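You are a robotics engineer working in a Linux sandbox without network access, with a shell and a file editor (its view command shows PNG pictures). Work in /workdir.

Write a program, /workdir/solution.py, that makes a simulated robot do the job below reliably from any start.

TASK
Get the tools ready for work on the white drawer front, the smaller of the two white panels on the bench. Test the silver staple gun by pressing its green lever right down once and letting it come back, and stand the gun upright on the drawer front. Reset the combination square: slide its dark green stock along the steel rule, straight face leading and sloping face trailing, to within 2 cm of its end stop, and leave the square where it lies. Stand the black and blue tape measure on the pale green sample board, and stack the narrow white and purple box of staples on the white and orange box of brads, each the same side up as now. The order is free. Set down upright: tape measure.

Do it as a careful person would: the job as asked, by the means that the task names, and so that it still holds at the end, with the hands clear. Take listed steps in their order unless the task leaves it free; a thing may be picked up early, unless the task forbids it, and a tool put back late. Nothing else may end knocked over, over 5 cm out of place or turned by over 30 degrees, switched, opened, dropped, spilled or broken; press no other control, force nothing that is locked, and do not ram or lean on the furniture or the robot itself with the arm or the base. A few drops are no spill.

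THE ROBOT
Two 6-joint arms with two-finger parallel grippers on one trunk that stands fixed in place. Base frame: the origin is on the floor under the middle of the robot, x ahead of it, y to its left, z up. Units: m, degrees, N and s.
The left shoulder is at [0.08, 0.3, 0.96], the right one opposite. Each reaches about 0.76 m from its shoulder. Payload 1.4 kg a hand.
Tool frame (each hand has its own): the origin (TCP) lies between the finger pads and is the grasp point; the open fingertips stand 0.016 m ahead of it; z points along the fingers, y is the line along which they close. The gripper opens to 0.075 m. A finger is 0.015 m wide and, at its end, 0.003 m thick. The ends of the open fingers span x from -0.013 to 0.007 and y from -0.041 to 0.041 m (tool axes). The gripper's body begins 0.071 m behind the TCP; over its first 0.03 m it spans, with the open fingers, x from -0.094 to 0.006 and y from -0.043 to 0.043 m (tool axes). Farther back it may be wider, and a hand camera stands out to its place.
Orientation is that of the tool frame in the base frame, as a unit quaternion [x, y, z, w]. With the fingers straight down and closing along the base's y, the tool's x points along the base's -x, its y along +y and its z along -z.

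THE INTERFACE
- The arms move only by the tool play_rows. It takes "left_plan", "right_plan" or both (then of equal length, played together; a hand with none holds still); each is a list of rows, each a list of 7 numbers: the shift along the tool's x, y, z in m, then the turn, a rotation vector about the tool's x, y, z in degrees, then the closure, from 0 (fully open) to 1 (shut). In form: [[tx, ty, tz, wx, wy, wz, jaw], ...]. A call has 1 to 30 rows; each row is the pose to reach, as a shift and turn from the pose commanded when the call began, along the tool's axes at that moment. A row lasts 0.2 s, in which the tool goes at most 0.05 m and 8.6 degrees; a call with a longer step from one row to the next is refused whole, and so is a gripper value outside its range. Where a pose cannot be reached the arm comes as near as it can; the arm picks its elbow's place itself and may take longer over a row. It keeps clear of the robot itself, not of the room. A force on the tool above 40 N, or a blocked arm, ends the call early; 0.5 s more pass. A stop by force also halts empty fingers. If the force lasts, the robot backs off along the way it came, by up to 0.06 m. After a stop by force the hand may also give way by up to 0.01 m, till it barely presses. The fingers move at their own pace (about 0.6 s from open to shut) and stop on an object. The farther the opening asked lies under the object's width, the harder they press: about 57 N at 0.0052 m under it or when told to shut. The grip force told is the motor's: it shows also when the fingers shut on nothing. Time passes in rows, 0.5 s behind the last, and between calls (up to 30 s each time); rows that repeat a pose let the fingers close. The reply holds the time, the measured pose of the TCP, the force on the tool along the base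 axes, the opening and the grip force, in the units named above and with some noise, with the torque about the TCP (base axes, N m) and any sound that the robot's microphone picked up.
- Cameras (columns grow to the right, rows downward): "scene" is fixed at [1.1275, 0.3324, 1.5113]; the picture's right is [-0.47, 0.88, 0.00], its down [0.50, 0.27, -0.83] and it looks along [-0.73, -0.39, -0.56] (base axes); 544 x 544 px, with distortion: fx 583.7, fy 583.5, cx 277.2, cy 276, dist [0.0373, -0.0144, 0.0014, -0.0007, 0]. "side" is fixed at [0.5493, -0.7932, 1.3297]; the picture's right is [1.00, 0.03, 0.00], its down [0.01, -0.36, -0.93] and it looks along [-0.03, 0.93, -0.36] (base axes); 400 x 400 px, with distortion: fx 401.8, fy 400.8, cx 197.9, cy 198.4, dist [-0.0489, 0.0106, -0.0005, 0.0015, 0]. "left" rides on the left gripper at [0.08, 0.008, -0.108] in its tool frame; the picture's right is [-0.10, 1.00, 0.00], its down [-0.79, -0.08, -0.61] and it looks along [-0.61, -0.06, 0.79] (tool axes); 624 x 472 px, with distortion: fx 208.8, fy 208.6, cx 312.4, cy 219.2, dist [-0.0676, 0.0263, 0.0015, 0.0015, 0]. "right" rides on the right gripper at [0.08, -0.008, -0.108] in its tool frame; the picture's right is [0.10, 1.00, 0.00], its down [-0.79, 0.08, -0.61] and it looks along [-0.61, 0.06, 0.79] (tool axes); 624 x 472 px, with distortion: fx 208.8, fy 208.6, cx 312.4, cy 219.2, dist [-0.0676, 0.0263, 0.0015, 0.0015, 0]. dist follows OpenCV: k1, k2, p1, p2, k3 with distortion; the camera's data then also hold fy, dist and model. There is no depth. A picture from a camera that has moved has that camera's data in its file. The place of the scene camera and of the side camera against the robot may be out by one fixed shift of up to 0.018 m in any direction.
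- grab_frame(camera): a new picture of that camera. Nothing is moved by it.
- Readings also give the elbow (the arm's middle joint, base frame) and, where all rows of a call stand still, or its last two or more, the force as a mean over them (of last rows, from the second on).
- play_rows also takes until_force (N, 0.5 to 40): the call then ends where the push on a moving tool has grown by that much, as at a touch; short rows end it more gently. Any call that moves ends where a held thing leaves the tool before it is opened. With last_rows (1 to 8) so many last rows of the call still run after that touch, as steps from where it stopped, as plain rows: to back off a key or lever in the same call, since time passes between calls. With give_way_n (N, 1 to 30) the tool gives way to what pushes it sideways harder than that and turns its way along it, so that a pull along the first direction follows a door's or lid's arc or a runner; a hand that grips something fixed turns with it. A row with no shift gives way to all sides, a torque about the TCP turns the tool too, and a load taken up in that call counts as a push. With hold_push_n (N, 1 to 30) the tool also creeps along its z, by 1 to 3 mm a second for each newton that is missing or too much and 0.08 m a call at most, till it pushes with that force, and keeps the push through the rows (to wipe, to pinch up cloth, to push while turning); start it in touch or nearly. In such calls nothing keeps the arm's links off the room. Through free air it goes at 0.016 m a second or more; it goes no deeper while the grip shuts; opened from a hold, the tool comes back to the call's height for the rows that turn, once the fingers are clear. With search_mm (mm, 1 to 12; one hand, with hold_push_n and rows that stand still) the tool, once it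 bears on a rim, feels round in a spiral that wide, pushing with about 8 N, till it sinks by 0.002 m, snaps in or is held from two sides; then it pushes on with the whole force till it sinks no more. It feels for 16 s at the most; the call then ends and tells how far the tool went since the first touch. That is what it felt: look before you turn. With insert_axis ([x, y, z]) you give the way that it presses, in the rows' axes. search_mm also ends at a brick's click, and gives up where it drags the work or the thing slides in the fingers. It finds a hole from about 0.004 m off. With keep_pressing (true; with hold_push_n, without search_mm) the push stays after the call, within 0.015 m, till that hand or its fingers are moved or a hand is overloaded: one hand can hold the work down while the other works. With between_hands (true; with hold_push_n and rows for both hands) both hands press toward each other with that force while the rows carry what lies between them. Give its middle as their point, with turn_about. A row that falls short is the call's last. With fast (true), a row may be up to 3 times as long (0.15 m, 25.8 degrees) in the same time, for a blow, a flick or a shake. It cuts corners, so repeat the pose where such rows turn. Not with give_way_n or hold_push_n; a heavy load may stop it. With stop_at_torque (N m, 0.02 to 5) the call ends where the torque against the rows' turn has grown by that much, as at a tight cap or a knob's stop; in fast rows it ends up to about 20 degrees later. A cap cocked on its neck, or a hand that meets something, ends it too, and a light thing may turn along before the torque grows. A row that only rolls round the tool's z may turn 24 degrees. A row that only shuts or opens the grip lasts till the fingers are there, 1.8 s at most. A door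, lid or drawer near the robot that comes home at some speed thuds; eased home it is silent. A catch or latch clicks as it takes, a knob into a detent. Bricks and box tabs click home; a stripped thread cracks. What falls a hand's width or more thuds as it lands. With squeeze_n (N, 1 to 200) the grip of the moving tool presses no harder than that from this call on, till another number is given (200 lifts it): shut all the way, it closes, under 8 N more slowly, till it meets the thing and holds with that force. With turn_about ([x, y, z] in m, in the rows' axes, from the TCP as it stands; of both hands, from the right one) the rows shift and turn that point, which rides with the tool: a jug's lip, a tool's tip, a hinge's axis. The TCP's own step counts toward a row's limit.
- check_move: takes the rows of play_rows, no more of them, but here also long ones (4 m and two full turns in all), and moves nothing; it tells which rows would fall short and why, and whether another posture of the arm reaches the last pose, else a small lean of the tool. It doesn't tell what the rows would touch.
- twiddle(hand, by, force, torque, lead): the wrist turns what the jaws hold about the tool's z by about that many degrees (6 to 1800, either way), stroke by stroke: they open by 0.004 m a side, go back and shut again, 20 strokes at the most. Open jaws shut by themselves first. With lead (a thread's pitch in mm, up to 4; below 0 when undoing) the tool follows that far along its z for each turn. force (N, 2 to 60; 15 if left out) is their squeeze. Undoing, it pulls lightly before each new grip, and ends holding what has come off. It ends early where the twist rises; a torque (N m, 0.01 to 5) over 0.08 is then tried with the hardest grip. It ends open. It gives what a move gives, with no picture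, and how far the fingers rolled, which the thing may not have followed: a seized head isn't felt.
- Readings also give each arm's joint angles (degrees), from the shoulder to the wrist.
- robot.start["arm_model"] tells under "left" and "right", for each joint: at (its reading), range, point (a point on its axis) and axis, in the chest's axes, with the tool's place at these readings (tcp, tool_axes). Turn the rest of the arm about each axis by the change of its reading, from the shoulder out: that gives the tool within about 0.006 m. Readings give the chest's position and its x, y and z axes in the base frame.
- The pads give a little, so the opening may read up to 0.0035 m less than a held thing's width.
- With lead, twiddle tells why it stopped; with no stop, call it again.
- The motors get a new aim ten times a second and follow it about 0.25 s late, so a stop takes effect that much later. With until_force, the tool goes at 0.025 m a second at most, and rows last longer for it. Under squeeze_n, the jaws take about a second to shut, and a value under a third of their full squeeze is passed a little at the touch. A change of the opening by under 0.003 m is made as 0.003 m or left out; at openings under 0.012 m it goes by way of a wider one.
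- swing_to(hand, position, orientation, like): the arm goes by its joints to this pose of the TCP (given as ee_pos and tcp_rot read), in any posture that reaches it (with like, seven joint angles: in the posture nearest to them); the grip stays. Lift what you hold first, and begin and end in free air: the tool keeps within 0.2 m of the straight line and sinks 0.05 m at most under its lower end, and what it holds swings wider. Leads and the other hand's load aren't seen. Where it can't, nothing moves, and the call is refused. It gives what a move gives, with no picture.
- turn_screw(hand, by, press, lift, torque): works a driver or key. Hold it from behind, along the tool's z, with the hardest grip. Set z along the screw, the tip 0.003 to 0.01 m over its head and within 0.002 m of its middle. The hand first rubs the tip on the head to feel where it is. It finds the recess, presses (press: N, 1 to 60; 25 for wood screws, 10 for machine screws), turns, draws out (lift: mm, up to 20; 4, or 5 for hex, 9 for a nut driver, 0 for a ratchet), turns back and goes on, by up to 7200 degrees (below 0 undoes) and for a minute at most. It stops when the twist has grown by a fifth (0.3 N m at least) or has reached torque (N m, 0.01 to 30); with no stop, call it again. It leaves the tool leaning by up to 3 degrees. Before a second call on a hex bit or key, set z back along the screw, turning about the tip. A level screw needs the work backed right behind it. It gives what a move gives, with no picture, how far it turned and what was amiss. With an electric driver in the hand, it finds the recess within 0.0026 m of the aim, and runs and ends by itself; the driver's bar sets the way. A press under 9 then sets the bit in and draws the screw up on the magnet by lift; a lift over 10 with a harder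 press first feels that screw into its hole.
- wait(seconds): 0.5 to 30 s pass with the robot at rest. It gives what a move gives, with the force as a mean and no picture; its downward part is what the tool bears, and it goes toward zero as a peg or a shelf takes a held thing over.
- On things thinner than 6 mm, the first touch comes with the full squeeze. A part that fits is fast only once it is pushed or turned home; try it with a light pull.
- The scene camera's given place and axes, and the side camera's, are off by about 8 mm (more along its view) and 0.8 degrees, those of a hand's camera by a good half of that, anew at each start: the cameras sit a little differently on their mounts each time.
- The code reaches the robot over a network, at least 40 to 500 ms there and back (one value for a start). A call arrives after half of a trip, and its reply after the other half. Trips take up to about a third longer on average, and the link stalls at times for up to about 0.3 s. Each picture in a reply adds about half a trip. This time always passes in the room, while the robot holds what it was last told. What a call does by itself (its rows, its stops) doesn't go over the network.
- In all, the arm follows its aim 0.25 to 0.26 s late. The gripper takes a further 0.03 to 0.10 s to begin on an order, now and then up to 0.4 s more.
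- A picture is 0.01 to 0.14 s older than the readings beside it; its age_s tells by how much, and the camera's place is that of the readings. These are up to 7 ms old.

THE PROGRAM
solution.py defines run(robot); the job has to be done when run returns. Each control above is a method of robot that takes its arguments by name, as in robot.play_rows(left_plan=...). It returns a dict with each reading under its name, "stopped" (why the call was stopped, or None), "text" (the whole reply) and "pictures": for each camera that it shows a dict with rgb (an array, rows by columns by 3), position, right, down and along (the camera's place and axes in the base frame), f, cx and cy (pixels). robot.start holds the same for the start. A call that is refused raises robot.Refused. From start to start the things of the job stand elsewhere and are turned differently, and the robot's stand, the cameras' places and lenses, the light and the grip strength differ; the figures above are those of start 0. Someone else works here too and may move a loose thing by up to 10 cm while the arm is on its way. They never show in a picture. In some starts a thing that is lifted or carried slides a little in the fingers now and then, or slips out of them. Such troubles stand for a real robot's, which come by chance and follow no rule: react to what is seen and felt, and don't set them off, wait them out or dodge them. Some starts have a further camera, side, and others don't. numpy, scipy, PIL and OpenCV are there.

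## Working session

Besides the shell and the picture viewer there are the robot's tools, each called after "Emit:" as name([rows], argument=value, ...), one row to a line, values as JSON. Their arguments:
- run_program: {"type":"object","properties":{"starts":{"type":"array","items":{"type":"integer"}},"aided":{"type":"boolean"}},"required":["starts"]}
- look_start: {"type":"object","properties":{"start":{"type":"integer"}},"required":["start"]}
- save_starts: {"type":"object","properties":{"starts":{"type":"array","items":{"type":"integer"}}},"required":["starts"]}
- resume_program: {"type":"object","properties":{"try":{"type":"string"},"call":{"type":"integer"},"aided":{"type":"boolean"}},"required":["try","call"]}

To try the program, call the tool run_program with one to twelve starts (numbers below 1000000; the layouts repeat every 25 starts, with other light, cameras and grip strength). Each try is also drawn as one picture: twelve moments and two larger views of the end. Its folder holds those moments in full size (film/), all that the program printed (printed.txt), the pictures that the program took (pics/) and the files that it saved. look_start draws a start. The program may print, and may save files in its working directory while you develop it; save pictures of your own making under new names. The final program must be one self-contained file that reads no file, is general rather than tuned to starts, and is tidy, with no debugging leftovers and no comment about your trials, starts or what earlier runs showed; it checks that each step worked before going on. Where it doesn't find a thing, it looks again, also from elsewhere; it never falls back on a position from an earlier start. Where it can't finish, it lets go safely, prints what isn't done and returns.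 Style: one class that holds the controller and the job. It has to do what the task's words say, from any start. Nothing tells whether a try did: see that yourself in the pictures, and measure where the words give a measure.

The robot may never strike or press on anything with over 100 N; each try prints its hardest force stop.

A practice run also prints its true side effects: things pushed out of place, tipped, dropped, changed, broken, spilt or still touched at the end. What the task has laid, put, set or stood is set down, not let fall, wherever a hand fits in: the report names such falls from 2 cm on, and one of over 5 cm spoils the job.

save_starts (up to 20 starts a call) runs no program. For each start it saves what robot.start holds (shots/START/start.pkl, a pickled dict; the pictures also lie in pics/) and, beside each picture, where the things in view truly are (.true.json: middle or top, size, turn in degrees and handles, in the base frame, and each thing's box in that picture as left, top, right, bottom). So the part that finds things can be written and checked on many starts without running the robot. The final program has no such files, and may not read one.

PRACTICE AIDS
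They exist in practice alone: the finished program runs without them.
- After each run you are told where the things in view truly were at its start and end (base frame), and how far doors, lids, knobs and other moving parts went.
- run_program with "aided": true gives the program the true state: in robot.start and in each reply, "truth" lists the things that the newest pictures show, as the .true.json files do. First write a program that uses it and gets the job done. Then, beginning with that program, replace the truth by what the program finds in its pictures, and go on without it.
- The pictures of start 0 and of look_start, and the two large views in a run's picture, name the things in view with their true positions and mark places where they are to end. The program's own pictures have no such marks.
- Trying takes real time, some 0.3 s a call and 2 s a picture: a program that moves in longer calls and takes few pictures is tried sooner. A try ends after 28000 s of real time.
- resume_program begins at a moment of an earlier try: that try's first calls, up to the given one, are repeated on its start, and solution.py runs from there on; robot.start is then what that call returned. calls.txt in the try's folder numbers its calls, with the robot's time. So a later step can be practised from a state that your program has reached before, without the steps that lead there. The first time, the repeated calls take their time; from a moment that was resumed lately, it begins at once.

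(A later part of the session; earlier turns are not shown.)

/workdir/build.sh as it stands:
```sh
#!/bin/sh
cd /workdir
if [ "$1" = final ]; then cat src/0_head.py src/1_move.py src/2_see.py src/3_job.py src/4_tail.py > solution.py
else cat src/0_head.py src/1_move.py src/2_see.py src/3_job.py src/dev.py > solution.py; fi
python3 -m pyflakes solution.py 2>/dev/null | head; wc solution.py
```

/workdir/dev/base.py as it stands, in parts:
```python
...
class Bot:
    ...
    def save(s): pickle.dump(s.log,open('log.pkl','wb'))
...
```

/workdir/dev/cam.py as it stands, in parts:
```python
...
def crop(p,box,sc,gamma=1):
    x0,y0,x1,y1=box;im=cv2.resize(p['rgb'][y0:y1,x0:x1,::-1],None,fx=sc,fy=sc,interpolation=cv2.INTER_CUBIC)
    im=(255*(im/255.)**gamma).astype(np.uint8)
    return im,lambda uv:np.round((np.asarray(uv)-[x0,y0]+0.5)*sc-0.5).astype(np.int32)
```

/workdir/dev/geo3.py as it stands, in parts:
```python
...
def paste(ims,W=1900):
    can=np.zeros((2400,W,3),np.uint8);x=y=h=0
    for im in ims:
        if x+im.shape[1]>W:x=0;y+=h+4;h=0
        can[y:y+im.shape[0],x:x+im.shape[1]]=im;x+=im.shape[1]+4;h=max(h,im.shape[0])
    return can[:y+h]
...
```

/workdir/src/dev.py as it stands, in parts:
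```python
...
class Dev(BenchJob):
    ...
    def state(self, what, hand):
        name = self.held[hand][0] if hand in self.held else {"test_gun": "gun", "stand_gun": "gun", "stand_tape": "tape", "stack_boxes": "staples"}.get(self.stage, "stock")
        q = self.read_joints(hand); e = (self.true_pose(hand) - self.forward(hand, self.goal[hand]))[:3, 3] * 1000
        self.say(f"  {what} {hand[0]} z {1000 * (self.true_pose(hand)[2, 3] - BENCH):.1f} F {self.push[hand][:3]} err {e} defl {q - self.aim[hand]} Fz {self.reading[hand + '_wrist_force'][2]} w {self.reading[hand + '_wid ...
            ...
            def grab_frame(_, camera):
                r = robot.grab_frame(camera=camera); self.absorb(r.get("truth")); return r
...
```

```bash
cd /workdir && sh build.sh && cat > dev/only_gun.py <<'E'

_send = Dev.send
def send(self, hand, aims):
    _send(self, hand, aims)
    if self.stage == "test_gun" and -20 <= self.push[hand][2] < 0: self.state("press", hand)
Dev.send = send
_left = Dev.work_left
Dev.work_left = lambda self: [] if self.stage == "test_gun" or any("test_gun" in n for n in self.notes) else _left(self)
_look = Dev.look_around
Dev.look_around = lambda self: None if self.stage == "test_gun" else _look(self)
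E
cat dev/only_gun.py >> solution.py
```

```text
 1436  9303 79310 solution.py
```

Emit:
run_program(starts=[157], aided=true)

```text
start 157: the program ran to its end; ended at 97 s after 45 calls; force stops 0; side effects: none; picture: runs/033_start157/film.png
truly, at the start (base frame, m): staple gun lever middle [0.58, -0.175, 0.985], turned to -0.0 degrees (shut 0.0, open 18.0); staple gun middle [0.58, -0.15, 0.942], turned -90.0 degrees; drawer front middle [0.748, -0.012, 0.889], turned 91.0 degrees; tape measure middle [0.466, -0.075, 0.913], turned 85.0 degrees; painted sample board middle [0.58, -0.185, 0.886], turned -90.0 degrees; square stock middle [0.609, 0.091, 0.888], slid to 0.08 (shut 0.0, open 0.18); staple box middle [0.512, 0.029, 0.892], turned 105.0 degrees; brad box middle [0.48, -0.21, 0.895], turned -90.0 degrees; combination square middle [0.57, 0.08, 0.881], turned -90.0 degrees; lamp lead connector middle [0.725, -0.345, 0.884], turned -90.0 degrees; lamp lead middle [0.73, -0.405, 0.883]; lamp lead splice middle [0.73, -0.48, 0.883], turned -90.0 degrees; lamp lead middle [0.73, -0.555, 0.883]; impact driver battery middle [0.83, -0.38, 0.905], turned 10.0 degrees
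truly, at the end (base frame, m): staple gun lever middle [0.579, -0.171, 0.985], turned to -0.0 degrees (shut 0.0, open 18.0); staple gun middle [0.58, -0.146, 0.942], turned -91.0 degrees; drawer front middle [0.748, -0.012, 0.889], turned 91.0 degrees; tape measure middle [0.466, -0.075, 0.913], turned 85.0 degrees; painted sample board middle [0.58, -0.184, 0.886], turned -90.0 degrees; square stock middle [0.609, 0.091, 0.888], slid to 0.08 (shut 0.0, open 0.18); staple box middle [0.512, 0.029, 0.892], turned 105.0 degrees; brad box middle [0.48, -0.21, 0.895], turned -90.0 degrees; combination square middle [0.57, 0.08, 0.881], turned -90.0 degrees
truly, parts that move: staple gun lever turns from 0 (shut) to 18 (open) degrees: -0 at the start, -0 to 17.8 on the way, -0 at the end; square stock slides from 0 (shut) to 180 (open) mm: 80 at the start, 80 to 80 on the way, 80 at the end; impact driver direction switch turns from -24 (shut) to 24 (open) degrees: -24 at the start, -24 to -24 on the way, -24 at the end; impact driver trigger slides from 0 (shut) to 8 (open) mm: -0 at the start, -0 to -0 on the way, -0 at the end; impact driver battery left release key turns from 0 (shut) to 8 (open) degrees: -0 at the start, -0 to -0 on the way, -0 at the end
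The tools are ready.
```

```bash
cd /workdir && sed -n '/test_gun/,$p' runs/033_start157/notes.txt | cut -c1-220; sed -n 19,48p runs/033_start157/calls.txt | tr '\n' ';'; cat > solution.py <<'E'
def run(robot):
    s = robot.start
    print({k: s[k] for k in s if k.startswith("right")}, s["text"][-200:] if "heard" in s["text"] else "")
    r = robot.grab_frame(camera="scene")
    print([(t["name"], t["centre"], t.get("yaw"), t.get("tilt"), t.get("now")) for t in r["truth"] if "gun" in t["name"]])
    robot.grab_frame(camera="right")
E
```

```text
  30.9 test_gun
  41.4   look#6 gun step [ 1.   1.4 -2.1] [-0.3 -0.1  0.2] at [ 82.3 -14.7 148.2] | gun 1.00 fro 1.00 bra 1.00 boa 1.00 
  44.4   look#7 gun step [ 0.2  0.2 -0.6] [-0.   0.  -0.1] at [ 81.4 -11.4 123.8] | gun 1.00 fro 1.00 bra 1.00 boa 1.00 
  53.8   look#8 gun step [-1.2  0.1 -0.2] [-0.   0.1  0.2] at [ 78.4  -2.7 100.6] | gun 1.00 fro 1.00 bra 1.00 boa 1.00 
  64.8   grip r z 109.4 F [0. 0. 0.] err [-0.2 -0.2 -4.5] defl [ 0.1  0.1  0.4 -0.3 -0.1  0.1] Fz 0.6 w 0.023 [0.579, -0.15, 0.942] -90.0 t0 -0.0
  67.1   press r z 102.5 F [ 0.   0.4 -8. ] err [-1.   0.6  1.1] defl [-0.  -2.3 -1.9 -2.9 -0.3 -0.1] Fz 7.1 w 0.023 [0.579, -0.15, 0.942] -90.0 t1 2.5
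  69.0   press r z 94.7 F [  0.   1. -12.] err [-2.1  2.   0.2] defl [-0.3 -3.5 -2.9 -4.2  0.1 -0.2] Fz 10.0 w 0.023 [0.579, -0.15, 0.942] -90.0 t1 5.6
  71.0   press r z 86.5 F [  0.    2.1 -16. ] err [-3.2  2.4 -0.2] defl [-0.8 -5.1 -3.5 -5.8  1.5  0.2] Fz 14.0 w 0.023 [0.579, -0.15, 0.942] -90.0 t1 9.1
  72.6   press r z 80.7 F [  0.    3.2 -19. ] err [-3.5  2.6  0.2] defl [-1.2 -6.2 -4.1 -7.   2.6  0.2] Fz 17.7 w 0.023 [0.579, -0.149, 0.942] -90.0 t1 11.5
  74.3   press r z 74.8 F [  0.    4.2 -21.5] err [-3.6  3.3 -0.8] defl [-1.5 -7.1 -4.3 -8.2  3.4  0.7] Fz 19.1 w 0.023 [0.579, -0.149, 0.942] -90.0 t0 13.3
  75.7   press r z 71.3 F [  0.   5. -23.] err [-4.2  3.9 -0.5] defl [-1.7 -7.3 -5.4 -8.   3.7  0.7] Fz 20.9 w 0.023 [0.58, -0.149, 0.942] -90.0 t0 14.5
  77.2   press r z 69.1 F [  0.    5.6 -24. ] err [-4.1  4.2 -0.2] defl [-1.9 -7.5 -5.9 -8.2  4.4  0.7] Fz 21.2 w 0.023 [0.58, -0.149, 0.942] -91.0 t0 15.5
  78.7   press r z 67.3 F [  0.    6.1 -25. ] err [-4.3  4.5  0.2] defl [-2.1 -8.1 -5.8 -8.8  4.7  1. ] Fz 22.3 w 0.023 [0.58, -0.148, 0.942] -91.0 t0 16.3
  80.2   press r z 64.6 F [  0.    6.6 -26. ] err [-4.5  5.  -0.6] defl [-2.2 -8.  -6.7 -8.6  5.   1. ] Fz 22.9 w 0.023 [0.58, -0.148, 0.942] -91.0 t0 16.7
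  81.6 TEXT ['heard: thud']
  81.6   press r z 60.1 F [  0.    7.3 -27. ] err [-4.8  5.4 -2.5] defl [-2.4 -8.4 -6.6 -9.2  5.2  1.1] Fz 24.5 w 0.023 [0.58, -0.148, 0.942] -91.0 t0 17.3
  83.3   press r z 58.3 F [  0.    8.3 -28. ] err [-4.7  5.6  0.2] defl [-2.7 -9.2 -7.3 -9.1  5.3  1.1] Fz 26.4 w 0.023 [0.58, -0.147, 0.942] -91.0 t0 17.8
  87.5   move r z 107.9 F [0. 0. 0.] err [0.1 4.2 0.5] defl [-0.2 -0.3  0.4 -0.4  2.   0.3] Fz 0.7 w 0.023 [0.58, -0.146, 0.942] -91.0 t0 -0.0
  89.5   grip r z 106.7 F [0. 0. 0.] err [ 0.3  0.5 -0.7] defl [-0.1 -0.2  0.3 -0.2  0.5  0.4] Fz -1.6 w 0.0601 [0.58, -0.146, 0.942] -91.0 t0 -0.0
19 41.4 s play_rows;20 41.7 s grab_frame;21 44.4 s play_rows;22 44.7 s grab_frame;23 46.9 s play_rows;24 50.3 s play_rows;25 53.8 s play_rows;26 54.1 s grab_frame;27 55.9 s play_rows;28 59.4 s play_rows;29 62.8 s play_rows;30 64.8 s play_rows;31 67.1 s play_rows;32 69.0 s play_rows;33 71.0 s play_rows;34 72.6 s play_rows;35 74.3 s play_rows;36 75.7 s play_rows;37 77.2 s play_rows;38 78.7 s play_rows;39 80.2 s play_rows;40 81.6 s play_rows;41 83.3 s play_rows;42 87.5 s play_rows;43 89.5 s play_rows;44 92.3 s play_rows;45 97.0 s play_rows;
```

Emit:
resume_program(try="032_start157", call=41, aided=true)

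```text
start 157: the program ran to its end; ended at 83 s after 2 calls; force stops 0; side effects: stapler lever is still touched; picture: runs/034_start157/film.png
truly, at the start (base frame, m): staple gun lever middle [0.58, -0.175, 0.985], turned to -0.0 degrees (shut 0.0, open 18.0); staple gun middle [0.58, -0.15, 0.942], turned -90.0 degrees; drawer front middle [0.748, -0.012, 0.889], turned 91.0 degrees; tape measure middle [0.466, -0.075, 0.913], turned 85.0 degrees; painted sample board middle [0.58, -0.185, 0.886], turned -90.0 degrees; square stock middle [0.609, 0.091, 0.888], slid to 0.08 (shut 0.0, open 0.18); staple box middle [0.512, 0.029, 0.892], turned 105.0 degrees; brad box middle [0.48, -0.21, 0.895], turned -90.0 degrees; combination square middle [0.57, 0.08, 0.881], turned -90.0 degrees; lamp lead connector middle [0.725, -0.345, 0.884], turned -90.0 degrees; lamp lead middle [0.73, -0.405, 0.883]; lamp lead splice middle [0.73, -0.48, 0.883], turned -90.0 degrees; lamp lead middle [0.73, -0.555, 0.883]; impact driver battery middle [0.83, -0.38, 0.905], turned 10.0 degrees
truly, at the end (base frame, m): staple gun lever middle [0.594, -0.165, 0.983], turned to 1.9 degrees (shut 0.0, open 18.0); staple gun middle [0.595, -0.14, 0.943], turned -96.0 degrees; drawer front middle [0.748, -0.012, 0.889], turned 91.0 degrees; tape measure middle [0.466, -0.075, 0.913], turned 85.0 degrees; painted sample board middle [0.58, -0.184, 0.886], turned -90.0 degrees; square stock middle [0.609, 0.091, 0.888], slid to 0.08 (shut 0.0, open 0.18); staple box middle [0.512, 0.029, 0.892], turned 105.0 degrees; brad box middle [0.48, -0.21, 0.895], turned -90.0 degrees; lamp lead connector middle [0.725, -0.345, 0.884], turned -90.0 degrees; lamp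 lead middle [0.73, -0.405, 0.883]; impact driver middle [0.821, -0.382, 1.023], turned 10.0 degrees; impact driver direction switch middle [0.794, -0.386, 1.122], turned to -24.0 degrees (shut -24.0, open 24.0); impact driver battery left release key middle [0.852, -0.337, 0.906], turned to -0.0 degrees (shut 0.0, open 8.0); impact driver battery middle [0.83, -0.38, 0.905], turned 10.0 degrees; impact driver trigger middle [0.859, -0.375, 1.04], slid to -0.0 (shut 0.0, open 0.008); combination square middle [0.57, 0.08, 0.881], turned -90.0 degrees
truly, parts that move: staple gun lever turns from 0 (shut) to 18 (open) degrees: -0 at the start, -0 to 18 on the way, 1.9 at the end; square stock slides from 0 (shut) to 180 (open) mm: 80 at the start, 80 to 80 on the way, 80 at the end; impact driver direction switch turns from -24 (shut) to 24 (open) degrees: -24 at the start, -24 to -24 on the way, -24 at the end; impact driver battery left release key turns from 0 (shut) to 8 (open) degrees: -0 at the start, -0 to -0 on the way, -0 at the end; impact driver trigger slides from 0 (shut) to 8 (open) mm: -0 at the start, -0 to -0 on the way, -0 at the end
{'right_ee_pos': [0.5728, -0.2157, 0.9351], 'right_tcp_rot': [0.709, 0.673, 0.21, -0.025], 'right_wrist_force': [-3.3, -8.0, 26.4], 'right_ft_torque': [-0.12, -0.26, 0.04], 'right_width': 0.023, 'right_grip_force': 50.5, 'right_joint angles': [-1.2, 42.0, 0.0, 64.7, 57.6, 71.1, 94.4], 'right_elbow': [0.2569, -0.3039, 1.156], "right joints allow a turn about the tool's z of": [20.0, -220.0]} 
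[('staple gun lever', [0.594, -0.165, 0.983], None, None, 1.9), ('staple gun', [0.595, -0.14, 0.943], -96.0, 3, None)]
```

```bash
cd /workdir && cp solution.py dev/probe.py && cp backup/final_032.py solution.py && ls runs/034_start157/pics && python3 -c "
from PIL import Image
import glob
fs=sorted(glob.glob('runs/034_start157/pics/*.png'))[-2:]; print(fs)
a,b=[Image.open(f).convert('RGB') for f in fs]
a=a.crop((20,200,280,430)).resize((780,690),Image.LANCZOS); b=b.crop((162,60,462,400)).resize((600,680),Image.LANCZOS)
o=Image.new('RGB',(1380,690));o.paste(a,(0,0));o.paste(b,(780,0));o.save('view/a.png')"
```

```text
055_scene.json
055_scene.png
056_right.json
056_right.png
['runs/034_start157/pics/055_scene.png', 'runs/034_start157/pics/056_right.png']
```

View /workdir/view/a.png

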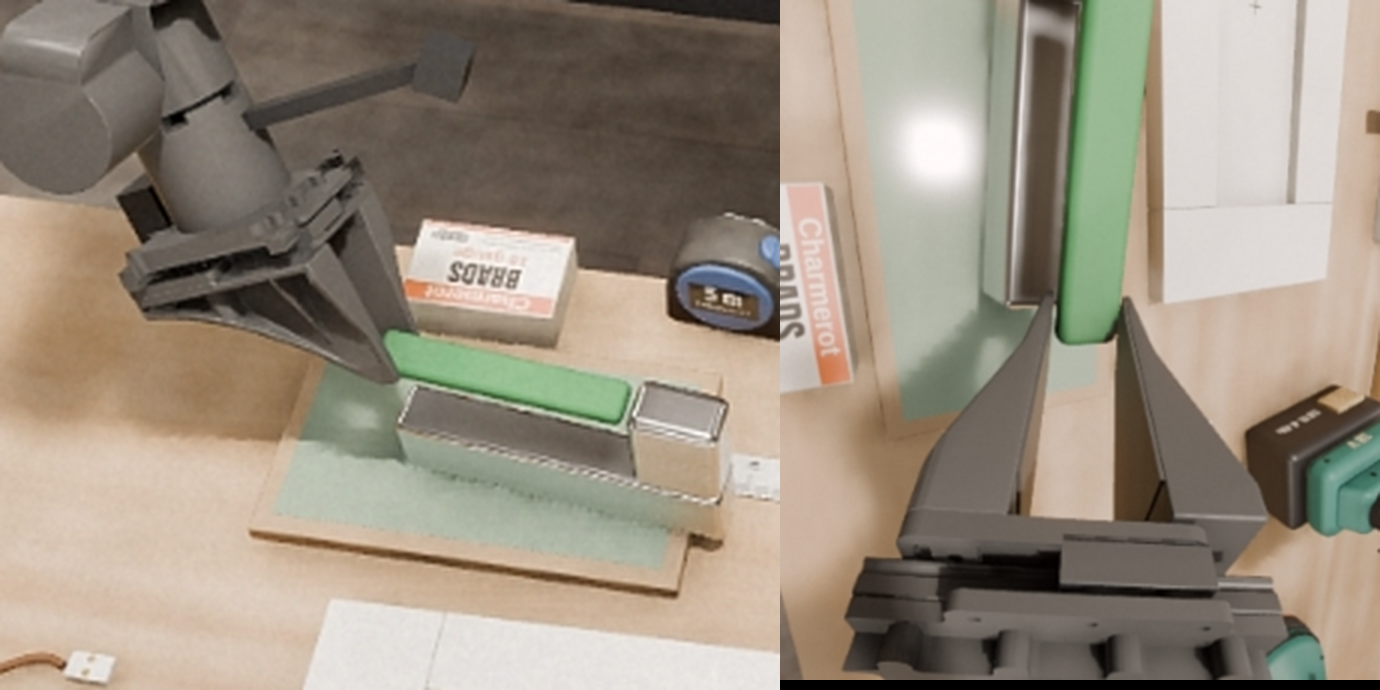

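```bash
cd /workdir && cat > dev/probe.py <<'E'
def run(robot):
    def show(s):
        print([l for l in s["text"].splitlines() if not l.startswith(("left", "chest", "right_elbow", "right joints allow", "right_tcp"))])
        print([(t["name"], t["centre"], t.get("yaw"), t.get("tilt"), t.get("now")) for t in s.get("truth") or [] if "gun" in t["name"]])
    show(robot.start)
    show(robot.grab_frame(camera="scene"))
    show(robot.wait(seconds=0.5))
E
cp dev/probe.py solution.py
```

```text
(no output)
```

Emit:
resume_program(try="032_start157", call=42, aided=true)

```text
start 157: the program ran to its end; ended at 88 s after 2 calls; force stops 0; side effects: stapler tipped; stapler lever is still touched; picture: runs/035_start157/film.png
truly, at the start (base frame, m): staple gun lever middle [0.58, -0.175, 0.985], turned to -0.0 degrees (shut 0.0, open 18.0); staple gun middle [0.58, -0.15, 0.942], turned -90.0 degrees; drawer front middle [0.748, -0.012, 0.889], turned 91.0 degrees; tape measure middle [0.466, -0.075, 0.913], turned 85.0 degrees; painted sample board middle [0.58, -0.185, 0.886], turned -90.0 degrees; square stock middle [0.609, 0.091, 0.888], slid to 0.08 (shut 0.0, open 0.18); staple box middle [0.512, 0.029, 0.892], turned 105.0 degrees; brad box middle [0.48, -0.21, 0.895], turned -90.0 degrees; combination square middle [0.57, 0.08, 0.881], turned -90.0 degrees; lamp lead connector middle [0.725, -0.345, 0.884], turned -90.0 degrees; lamp lead middle [0.73, -0.405, 0.883]; lamp lead splice middle [0.73, -0.48, 0.883], turned -90.0 degrees; lamp lead middle [0.73, -0.555, 0.883]; impact driver battery middle [0.83, -0.38, 0.905], turned 10.0 degrees
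truly, at the end (base frame, m): staple gun lever middle [0.601, -0.25, 1.031], turned to -0.0 degrees (shut 0.0, open 18.0); staple gun middle [0.579, -0.237, 0.988], turned -144.0 degrees; drawer front middle [0.748, -0.012, 0.889], turned 91.0 degrees; tape measure middle [0.466, -0.075, 0.913], turned 85.0 degrees; painted sample board middle [0.58, -0.184, 0.886], turned -90.0 degrees; square stock middle [0.609, 0.091, 0.888], slid to 0.08 (shut 0.0, open 0.18); staple box middle [0.512, 0.029, 0.892], turned 105.0 degrees; brad box middle [0.48, -0.21, 0.895], turned -90.0 degrees; impact driver direction switch middle [0.794, -0.386, 1.122], turned to -24.0 degrees (shut -24.0, open 24.0); lamp lead connector middle [0.725, -0.345, 0.884], turned -90.0 degrees; impact driver middle [0.821, -0.382, 1.023], turned 10.0 degrees; lamp lead middle [0.73, -0.405, 0.883]; impact driver trigger middle [0.859, -0.375, 1.04], slid to -0.0 (shut 0.0, open 0.008); impact driver battery middle [0.83, -0.38, 0.905], turned 10.0 degrees; impact driver battery left release key middle [0.852, -0.337, 0.906], turned to -0.0 degrees (shut 0.0, open 8.0); impact driver chuck middle [0.898, -0.368, 1.085], turned to 0.0 degrees (shut 0.0, open 360.0)
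truly, parts that move: staple gun lever turns from 0 (shut) to 18 (open) degrees: -0 at the start, -0 to 18 on the way, -0 at the end; square stock slides from 0 (shut) to 180 (open) mm: 80 at the start, 80 to 80 on the way, 80 at the end; impact driver battery left release key turns from 0 (shut) to 8 (open) degrees: -0 at the start, -0 to -0 on the way, -0 at the end; impact driver direction switch turns from -24 (shut) to 24 (open) degrees: -24 at the start, -24 to -24 on the way, -24 at the end; impact driver trigger slides from 0 (shut) to 8 (open) mm: -0 at the start, -0 to -0 on the way, -0 at the end; impact driver chuck turns from 0 (shut) to 360 (open) degrees: 0 at the start, 0 to 0 on the way, 0 at the end
['clock: 85.8', 'right_ee_pos: [0.5689, -0.2654, 1.0789]', 'right_wrist_force: [2.8, 0.1, -5.2]', 'right_ft_torque: [-0.15, 0.08, 0.01]', 'right_width: 0.0097', 'right_grip_force: 50.5', 'right_joint angles: [-1.5, 24.8, 0.0, 61.6, 59.6, 88.5, 93.8]']
[('staple gun lever', [0.601, -0.25, 1.031], None, None, -0.0), ('staple gun', [0.579, -0.237, 0.988], -144.0, 56, None)]
['taken']
[('staple gun lever', [0.601, -0.25, 1.031], None, None, -0.0), ('staple gun', [0.579, -0.237, 0.988], -144.0, 56, None)]
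['clock: 87.7', 'right_ee_pos: [0.5689, -0.2654, 1.0789]', 'right_wrist_force: [1.8, 0.0, -5.7]', 'right_mean force: [1.53, 0.65, -5.84]', 'right_ft_torque: [-0.17, -0.01, -0.02]', 'right_width: 0.0097', 'right_grip_force: 51.5', 'right_joint angles: [-1.5, 24.8, 0.0, 61.6, 59.6, 88.5, 93.8]']
[('staple gun lever', [0.601, -0.25, 1.031], None, None, -0.0), ('staple gun', [0.579, -0.237, 0.988], -144.0, 56, None)]
```

```bash
cd /workdir && cp backup/final_032.py solution.py
```

```text
(no output)
```

```bash
cd /workdir && ls && cat build.sh && wc -l src/*.py && cmp solution.py backup/final_032.py && echo same
```

```text
backup
build.sh
dev
pics
runs
shots
solution.py
src
src_aided
start0
view
#!/bin/sh
cd /workdir
if [ "$1" = final ]; then cat src/0_head.py src/1_move.py src/2_see.py src/3_job.py src/4_tail.py > solution.py
else cat src/0_head.py src/1_move.py src/2_see.py src/3_job.py src/dev.py > solution.py; fi
python3 -m pyflakes solution.py 2>/dev/null | head; wc solution.py
  184 src/0_head.py
  285 src/1_move.py
  441 src/2_see.py
  418 src/3_job.py
    4 src/4_tail.py
  108 src/dev.py
 1440 total
same
```

```bash
cd /workdir && cat src/3_job.py
```

```text
    # ---------------------------------------------------------------- taking and setting down

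    def home_in(self, hand, name, poses, opening):
        """Takes the open fingers through poses in a thing's frame and looks at the thing from each."""
        planned = self.things[name]
        self.opening[hand] = opening
        self.travel(hand, self.joints_for(hand, planned @ poses[0]))
        for pose in poses[1:]:
            if not self.inspect(hand, name) or np.linalg.norm((self.things[name] - planned)[:3, 3]) > 0.015:
                raise RuntimeError(f"the {name} isn't where it was")
            self.glide(hand, self.things[name] @ pose, 0.05)
        self.settle(hand)
        self.inspect(hand, name)
        pose = self.things[name] @ poses[-1]
        if np.linalg.norm((self.true_pose(hand) - pose)[:3, 3]) > 0.002:
            self.glide(hand, pose, 0.04)
            self.settle(hand)

    def shut_on(self, hand, name):
        opening = self.opening[hand]
        if abs(self.grip(hand, 0) - THICKNESS[name]) > 0.006:
            self.grip(hand, opening)
            raise RuntimeError(f"the fingers didn't close on the {name}")

    def take(self, hand, name):
        opening = self.opening[hand]
        self.shut_on(hand, name)
        origin = self.things.pop(name)
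        in_hand = np.linalg.inv(self.true_pose(hand)) @ origin
        if name != "gun":  # the pads draw a light thing to their middle and square it up
            across = in_hand[:3, 1]
            in_hand = turn(np.degrees(np.cross(across, np.sign(across[1]) * Y))) @ in_hand
            in_hand[1, 3] = 0
        self.held[hand] = name, in_hand, origin, opening

    def bearing(self, hand):
        """Force and torque with which the hand carries what it holds."""
        name, in_hand, *_ = self.held[hand]
        tool = self.true_pose(hand)
        middle = apply(tool @ in_hand, [GUN_BALANCE if name == "gun" else 0, 0, 0.03])
        force = WEIGHT[name] * Z
        return np.r_[force, np.cross(middle - tool[:3, 3], force)]

    def carry(self, hand, pose, speed=0.06, push=None):
        """Takes the held thing straight to a pose of its own."""
        self.glide(hand, pose @ np.linalg.inv(self.held[hand][1]), speed, push)
        self.check_hold(hand)

    def check_hold(self, hand):
        name = self.held[hand][0]
        if self.reading[hand + "_width"] < THICKNESS[name] - 0.006:
            raise RuntimeError(f"the {name} slipped out of the fingers")

    def set_down(self, hand, place):
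        """Lowers the held thing until the hand no longer follows, eases off and lets go."""
        self.carry(hand, shift(0.005 * Z) @ place, 0.03)
        for depth in np.arange(0.001, 0.05, 0.006):
            height = self.true_pose(hand)[2, 3]
            self.carry(hand, shift(-depth * Z) @ place, 0.02, np.zeros(6))
            if height - self.true_pose(hand)[2, 3] < 0.003:
                break
        self.carry(hand, shift((self.miss(hand)[2] - 0.002 - depth) * Z) @ place, 0.04)
        self.let_go(hand, place)

    def hoist(self, hand, place):
        """Stands the held gun on a place in one move, as an arm at rest under it counts as blocked."""
        in_hand, load = self.held[hand][1], self.bearing(hand)
        start, tool = self.true_pose(hand) @ in_hand, np.linalg.inv(in_hand)
        raised = shift((BENCH + 0.033 - start[2, 3]) * Z) @ start
        aims = []
        for pose, push, count in ((shift(0.002 * Z) @ start, load, 4), (raised, load, 3),
                                  (shift(0.021 * Z) @ place, load, 12), (shift(0.001 * Z) @ place, load, 5),
                                  (shift(-0.002 * Z) @ place, np.zeros(6), 5)):
            aims += self.aims_along(hand, self.line(hand, pose @ tool), 0, push, count)
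        self.send(hand, aims + aims[-1:])
        self.check_hold(hand)
        if self.miss(hand)[2] > 0.0075:
            raise RuntimeError("the gun came down on something too high")
        self.let_go(hand, place)
        self.glide(hand, place @ tool @ turn(X, 7), 0.04)  # lifts the wrist over what stands behind it

    def let_go(self, hand, place):
        name, _, _, opening = self.held.pop(hand)
        self.expect(name, place)
        self.grip(hand, opening)

    def spot_below(self, hand):
        """The place on the bench right under the held thing, and whether it can be set down there."""
        name, in_hand, _, opening = self.held[hand]
        here = self.true_pose(hand) @ in_hand
        spot = shift([*here[:2, 3], BENCH]) @ turn(Z, heading(here))
        joints = self.inverse(hand, spot @ np.linalg.inv(in_hand))
        return spot, min(self.gap_of_load(name, spot), self.clearance(hand, joints, opening)) > 0.003

    def withdraw(self, hand):
        """Draws the hand back from where it worked and parks it; what it holds is set down first."""
        if hand in self.held:
            name, in_hand, origin, _ = self.held[hand]
            here = self.true_pose(hand) @ in_hand
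            spot, free = self.spot_below(hand)
            if self.reading[hand + "_width"] < THICKNESS[name] - 0.006:
                del self.held[hand]
                self.expect(name, spot, UNKNOWN["thing"])
            elif name == "gun":
                self.hoist(hand, origin)
            elif free:
                self.set_down(hand, spot)
            else:
                height = max(here[2, 3], origin[2, 3] + 0.015)
                self.carry(hand, shift((height - here[2, 3]) * Z) @ here, 0.04, self.bearing(hand))
                self.carry(hand, shift((height - origin[2, 3]) * Z) @ origin)
                self.set_down(hand, origin)
        if np.abs(self.goal[hand] - PARKED).max() > 1:
            pose = self.forward(hand, self.goal[hand])
            if self.push[hand].any():
                self.glide(hand, pose, push=np.zeros(6))
            if pose[2, 3] < BENCH + 0.15:
                self.glide(hand, shift(0.004 * Z) @ pose @ shift(-0.06 * Z), 0.05)
            self.travel(hand, PARKED)

    def recover(self):
        """Frees and parks both hands after a mishap; a load that can't be moved is let go on the spot."""
        for hand in SIDE:
            for attempt in range(4):
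                with suppress(*self.mishaps):
                    if attempt == 3 and hand in self.held:
                        self.let_go(hand, self.spot_below(hand)[0])
                    self.withdraw(hand)
                    break

    # ---------------------------------------------------------------- moving a small thing

    def gap_of_load(self, name, poses):
        """Least distance of a carried thing from the others, for each of its poses."""
        x0, x1, y0, y1 = np.array(SOLIDS[name][0][:4]) / 1000
        points = [(x, y, 0) for x in np.linspace(x0, x1, 7) for y in (y0, y1)]
        return self.gap_to_things(apply(poses, points), 0, (name, "bench"))

    def plan_transfer(self, name, places, costs):
        """Cheapest way to take a thing to one of the places: cost, hand, grasp, opening, place, lift."""
        start = self.things[name]
        options = []
        for hand, side, tilt, (height, opening, awkward) in product(
                SIDE, (1, -1), np.arange(-52.5, 53, 7.5), GRIPS[name]):
            pointing = apply(turn(Y, tilt), -Z)
            middle = height + FINGERTIP * (1 if name == "tape" else -pointing[2])
            grasp = tool_pose(middle * Z, pointing, side * Y) @ shift(0.002 * X)
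            (pick,), (lean,) = self.reach(hand, start @ grasp, 2)
            if lean > 10 or self.room(pick) < 2:
                continue
            ends = self.inverse(hand, shift([[[0, 0, 0]], [[0, 0, 0.015]]]) @ places @ grasp)
            room = self.room(ends).min(0)
            cost = (costs + awkward + abs(tilt) / 45 + lean / 4 + np.maximum(10 - room, 0) / 5
                    + max(8 - self.room(pick), 0) / 10 + np.abs(ends[0, :, 4]) / 90
                    + np.abs(wrap(heading(places) - heading(start))) / 120
                    + np.abs(ends[0, :, 5] - pick[5]) / 240)
            cost[room < 1] = np.inf
            options += [(cost[i], hand, grasp, opening, places[i], np.array([pick, ends[0, i]]))
                        for i in np.argsort(cost)[:3] if room[i] > 1]
        best, beneath = (np.inf,), (name, "bench", "board", "rule", "brads" if name == "staples" else None)
        for cost, hand, grasp, opening, place, ends in sorted(options, key=lambda option: option[0]):
            if cost > best[0]:
                break
            level = blend(start, shift((start[2, 3] - place[2, 3]) * Z) @ place, np.linspace(0, 1, 12))
            lifts = max(place[2, 3] - start[2, 3], 0) + np.array([0.015, 0.03, 0.045, 0.06, 0.085])
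            lift = next((lift for lift in lifts if self.gap_of_load(name, shift(lift * Z) @ level).min() > 0.008),
                        lifts[-1])
            way, leans = self.reach(hand, shift(lift * Z) @ level @ grasp)
            if np.abs(np.diff(way, axis=0)).max() > 35 or self.room(way).min() < 0 or leans.max() > 20:
                continue
            gap = min(self.clearance(hand, np.vstack([ends, way]), width, beneath).min()
                      for width in (opening, THICKNESS[name]))
            ways_in = self.forward(hand, ends)[:, None] @ shift(np.outer([0, -0.015, -0.035], Z))
            low = self.clearance(hand, self.reach(hand, ways_in)[0], opening, (name,)).min()
            cost += (leans.max() / 20 + max(0.015 - gap, 0) / 0.004 + max(0.003 - low, 0) / 0.001
                     + 60 * (lift - lifts[0]))
            if gap > 0.002 and cost < best[0]:
                best = cost, hand, grasp, opening, place, lift
        return best

    def relay_places(self, name, target):
        """Free places on the bench between a thing and where it has to go, with their costs."""
        start, row = self.things[name], max(self.things["board"][0, 3] - 0.1, target[0, 3] - 0.1)
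        places = np.array([shift([row + x, y, BENCH]) @ turn(Z, angle)
                           for x in (0, 0.015) for angle in range(0, 360, 30)
                           for y in np.linspace(start[1, 3], target[1, 3], 12)])
        ends = np.linspace(-0.035, 0.035, 5)[:, None] * X + 0.01 * Z
        free = self.gap_to_things(apply(places, ends), 0.02, (name, "bench")) > 0.02
        costs = 20 * np.abs(places[:, 1, 3] - target[1, 3]) + np.abs(wrap(heading(places) - 90, 180)) / 45
        return places, np.where(free, costs, np.inf)

    def move_thing(self, name, support, spots, costs):
        """Puts a thing on one of the spots of its support, or first on the bench if that is too far."""
        places = self.things[support] @ spots
        plan = self.plan_transfer(name, places, costs)
        if plan[0] > 4.5 and "board" not in self.lost:
            relay = self.plan_transfer(name, *self.relay_places(name, places[0]))
            if relay[0] < plan[0] + 3:
                self.transfer(name, "board", *relay[1:])
                plan = self.plan_transfer(name, self.things[support] @ spots, costs)
        if plan[0] == np.inf:
            raise RuntimeError(f"there is no way to move the {name}")
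        self.transfer(name, support, *plan[1:])

    def transfer(self, name, landmark, hand, grasp, opening, place, lift):
        """Carries a thing to a place on or beside a landmark, with a look at both at every stage."""
        spot = np.linalg.inv(self.things[landmark]) @ place
        self.home_in(hand, name, grasp @ shift(np.outer([-0.065, -0.035, 0], Z)), opening)
        start = self.things[name]
        self.take(hand, name)
        self.carry(hand, shift(0.004 * Z) @ start, push=self.bearing(hand))
        raised, gripped = shift(lift * Z) @ start, self.held[hand][1]
        for part in np.linspace(0, 1, 2 + int(np.linalg.norm((place - start)[:2, 3]) / 0.045)):
            self.carry(hand, blend(raised, shift((raised - place)[2, 3] * Z) @ place, part))
            self.inspect(hand, landmark)
            place = self.things[landmark] @ spot
            if np.linalg.norm((self.held[hand][1] - gripped)[:3, 3]) > 0.01 and self.spot_below(hand)[1]:
                raise RuntimeError(f"the {name} slid down in the fingers")
        if landmark in self.lost:
            raise RuntimeError(f"the {landmark} isn't where it was")
        self.carry(hand, shift(0.012 * Z) @ place, 0.04)
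        self.settle(hand)
        self.set_down(hand, place)
        self.withdraw(hand)

    # ---------------------------------------------------------------- the steps of the job

    def test_gun(self):
        """Pinches the end of the lever, so the gun can't tip, and presses it to its stop."""
        hand, arm = "right", 0.120
        end = np.array([LEVER_PIVOT + arm, 0, LEVER_HEIGHT])
        for lean in range(40):
            pointing = apply(turn(X, lean), -Z)
            grasp = tool_pose(end - 0.009 * pointing / -pointing[2], pointing, Y)
            if self.room(self.inverse(hand, shift(0.006 * Z) @ self.things["gun"] @ grasp)) > 1:
                break
        self.home_in(hand, "gun", grasp @ shift(np.outer([-0.05, -0.025, 0], Z)), 0.06)
        self.shut_on(hand, "lever")
        start, thuds = self.true_pose(hand), self.thuds
        self.goal[hand] = self.read_joints(hand)
        inward, axis = -self.things["gun"][:3, 0], self.things["gun"][:3, 1]

        def pressed(drop):
            angle = min(drop / 0.052, 1) * LEVER_TRAVEL
            return displace(start, np.r_[arm * (1 - np.cos(np.radians(angle))) * inward - drop * Z,
                                         1.1 * angle * axis])

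        last, drop = 4, 0
        try:
            for force in (8, 12, 16, 19, 21.5, *range(23, 31)):
                home = self.thuds > thuds and drop > 0.035
                deeper = min(drop + 0.002 * (force - last), 0.06)
                push = np.r_[force * (0.3 * min(deeper / 0.052, 1) * inward - Z), 0.65 * min(force / 12, 1) * axis]
                aims = self.aims_along(hand, self.line(hand, pressed(deeper)), 0.04, push)
                joints = self.read_joints(hand)
                self.send(hand, np.clip(aims + aims[-1:], joints - STRAIN, joints + STRAIN))
                last, drop = force, start[2, 3] - self.true_pose(hand)[2, 3]
                if home:
                    break
            self.glide(hand, [pressed(drop / 2), pressed(0.002)], 0.04, np.zeros(6))
        finally:
            self.gun_tested = drop > (0.035 if self.thuds > thuds else 0.041)
            self.expect("gun", self.things["gun"])
            self.grip(hand, 0.06)
        self.withdraw(hand)

    def stand_gun(self):
        """Takes the gun by its lever with a level hand and stands it in the drawer front's panel."""
        hand, opening = "right", 0.036
        options = []
        for along, slant in product((-0.005, 0.002, 0.009, 0.016), range(-5, 21, 5)):
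            pointing = apply(turn(Z, slant), Y)
            grasp = tool_pose([GUN_BALANCE + along, 0, LEVER_HEIGHT] + 0.018 * pointing, pointing, Z)
            way = self.inverse(hand, self.things["gun"] @ grasp @ shift(np.outer([0, -0.02, -0.04, -0.06], Z)))
            gap = self.clearance(hand, way, opening).min()
            aside = self.clearance(hand, way, opening, ("gun",)).min()
            cost = 1000 * (max(0.010 - gap, 0) + max(0.018 - aside, 0) / 2) + abs(slant - 5) / 5 + 200 * abs(along)
            options.append((cost, grasp))
        grasp = min(options, key=lambda option: option[0])[1]
        way_in = [shift(up * Z) @ grasp @ turn(X, dip) @ shift(-back * Z)
                  for up, dip, back in ((0.006, 10, 0.075), (0.003, 5, 0.05), (0, 0, 0))]
        self.home_in(hand, "gun", way_in, opening)
        if "front" in self.lost:
            raise RuntimeError("the drawer front isn't where it was")
        start, front = self.things["gun"], self.things["front"]
        places = front @ turn(Z, 180 * (front[1, 0] > 0)) @ shift(
            [[along, 0.004, TOPS["front"]] for along in (0.05, 0.07, 0.025, 0)])
        place = max(places, key=lambda place: min(0.012, self.clearance(
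            hand, self.inverse(hand, blend(shift(0.03 * Z) @ start, place, np.linspace(0.5, 1, 6)) @ grasp),
            opening, ("gun", "front")).min()))
        self.take(hand, "gun")
        self.hoist(hand, place)
        self.withdraw(hand)

    def stand_tape(self):
        spots = np.array([shift([x, y, TOPS["board"]]) @ turn(Z, angle) for x in (0, -0.04, 0.04)
                          for y in (0, -0.015, 0.015) for angle in range(0, 360, 15)])
        costs = 10 * np.hypot(spots[:, 0, 3], 2 * spots[:, 1, 3])
        if "rule" in self.things:  # leaves room for the hand that will pin the rule
            apart = (self.things["board"] @ spots - self.things["rule"] @ shift(0.12 * X))[:, :2, 3]
            costs += 100 * np.maximum(0.13 - np.linalg.norm(apart, axis=1), 0)
        self.move_thing("tape", "board", spots, costs)

    def stack_boxes(self):
        spots = shift(TOPS["brads"] * Z) @ turn(Z, np.arange(0, 360, 15))
        self.move_thing("staples", "brads", spots, np.abs(wrap(heading(spots), 180)) / 45)

    def slide_left(self):
        """How far the stock is from its end stop."""
        return END_STOP + (np.linalg.inv(self.things["rule"]) @ self.things["stock"])[0, 3]

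    def fingertip_on(self, hand, name, point, slant, opening):
        """Pose of an outward leaning hand, in a thing's frame, that has a fingertip on a point."""
        for lean in range(10, 60):
            pose = (tool_pose(point, [slant, np.tan(np.radians(lean)), -1], -X)
                    @ shift([-0.005, opening / 2, -FINGERTIP]))
            if self.room(self.inverse(hand, shift(0.02 * Z) @ self.things[name] @ pose)) > 5:
                break
        return pose

    def touch_down(self, hand, name, pose, opening, force):
        self.home_in(hand, name, shift(np.outer([0.045, 0.012], Z)) @ pose, opening)
        self.glide(hand, self.things[name] @ pose, 0.03, np.r_[-force * Z, 0, 0, 0])

    def rule_shows(self):
        """How much whiter than the bench beside it the right camera sees the rule's pinned end."""
        view = self.picture("right")
        self.place_camera(view)
        points = np.array([[(x, y + side, 0.003) for x, y in product((0.138, 0.141, 0.144), (-0.006, -0.002))]
                           for side in (0, -0.02)])
        on, beside = self.colours(view, self.project(view, apply(self.things["rule"], points))).mean(1)
        return (on - beside) @ TONES["white"]

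    def reset_square(self):
        """Pins the rule with the right hand and draws the stock along with a finger of the left."""
        hook = self.fingertip_on("left", "stock", [0.038, -0.006, 0.003], -0.2, WIDEST)
        pins = [self.fingertip_on("right", "rule", [x, 0, 0.003], slant, 0)
                for x, slant in ((0.12, -0.42), (0.11, -0.45))]
        gaps = self.clearance("right", self.inverse("right", self.things["rule"] @ pins), 0, ("bench", "rule"))
        self.touch_down("right", "rule", pins[gaps.clip(max=0.014).argmax()], 0, 11)
        self.touch_down("left", "stock", hook, WIDEST, 5)
        shown = self.rule_shows()
        stock, way, slid = self.things["stock"], self.slide_left() - 0.006, 0
        start, along, gap = self.forward("left", self.goal["left"]), -stock[:3, 0], 0.013
        try:
            for part, force in ((0, 4.5), (0.15, 5.5), (0.4, 5.5), (0.7, 5.5), (1, 6), (1, 7), (1, 8.5)):
                self.glide("left", shift((gap + part * way) * along) @ start, 0.03,
                           np.r_[force * along - 5 * Z, 0, 0, 0])
                if self.miss("left")[2] > 0.005:
                    raise RuntimeError("the finger rode up over the stock")
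                if self.rule_shows() < shown / 3:
                    raise RuntimeError("the rule slid along with the stock")
                slid = part * way + self.miss("left") @ along
                if slid > way - 0.003:
                    break
            self.glide("left", shift((slid + 0.008) * along) @ start, push=np.zeros(6))
        finally:
            self.expect("stock", shift(slid * along) @ stock)
        self.withdraw("left")
        self.withdraw("right")

    # ---------------------------------------------------------------- the job

    def rests_on(self, name, support, within):
        """Whether a thing was seen upright on a support, no farther than this from its middle."""
        if {name, support} & self.lost:
            return False
        offset = (np.linalg.inv(self.things[support]) @ self.things[name])[:3, 3] - TOPS[support] * Z
        return (abs(offset) < [*within, 0.006]).all()

    def work_left(self):
        """The steps that aren't done: their words, the things they need, and their methods."""
        steps = [("test the staple gun", {"gun"}, self.test_gun, self.gun_tested),
                 ("stand the gun on the drawer front", {"gun", "front"}, self.stand_gun,
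                  self.rests_on("gun", "front", (0.09, 0.02))),
                 ("stand the tape on the sample board", {"tape", "board"}, self.stand_tape,
                  self.rests_on("tape", "board", (0.065, 0.03))),
                 ("stack the staples on the brads", {"staples", "brads"}, self.stack_boxes,
                  self.rests_on("staples", "brads", (0.015, 0.012))),
                 ("reset the square", {"rule", "stock"}, self.reset_square,
                  not {"rule", "stock"} & self.lost and self.slide_left() < 0.015)]
        return [step[:3] for step in steps if not step[3]]

    def look_around(self):
        """Surveys the bench, again from other places as long as something is missing."""
        for swing in (0, 14, -18):
            self.survey(swing)
            if not self.lost:
                break

    def work(self):
        for hand in SIDE:
            self.glide(hand, shift([-0.02, 0, 0.12]) @ self.read_pose(hand), 0.15)
            self.drive(hand, PARKED, 0.15)
        tried = []
        while True:
            self.look_around()
            steps = [(words, step) for words, needs, step in self.work_left()
                     if not needs & self.lost and tried.count(words) < 5]
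            if not steps:
                return
            words, step = steps[0]
            tried.append(words)
            try:
                step()
            except self.mishaps as mishap:
                print(f"Trying to {words}: {mishap}.")
                self.recover()

    def run(self):
        try:
            self.work()
        except self.mishaps as mishap:
            print(f"Giving up: {mishap}.")
            self.recover()
        left = [words for words, *_ in self.work_left()]
        print("Not done: " + "; ".join(left) + "." if left else "The tools are ready.")
```

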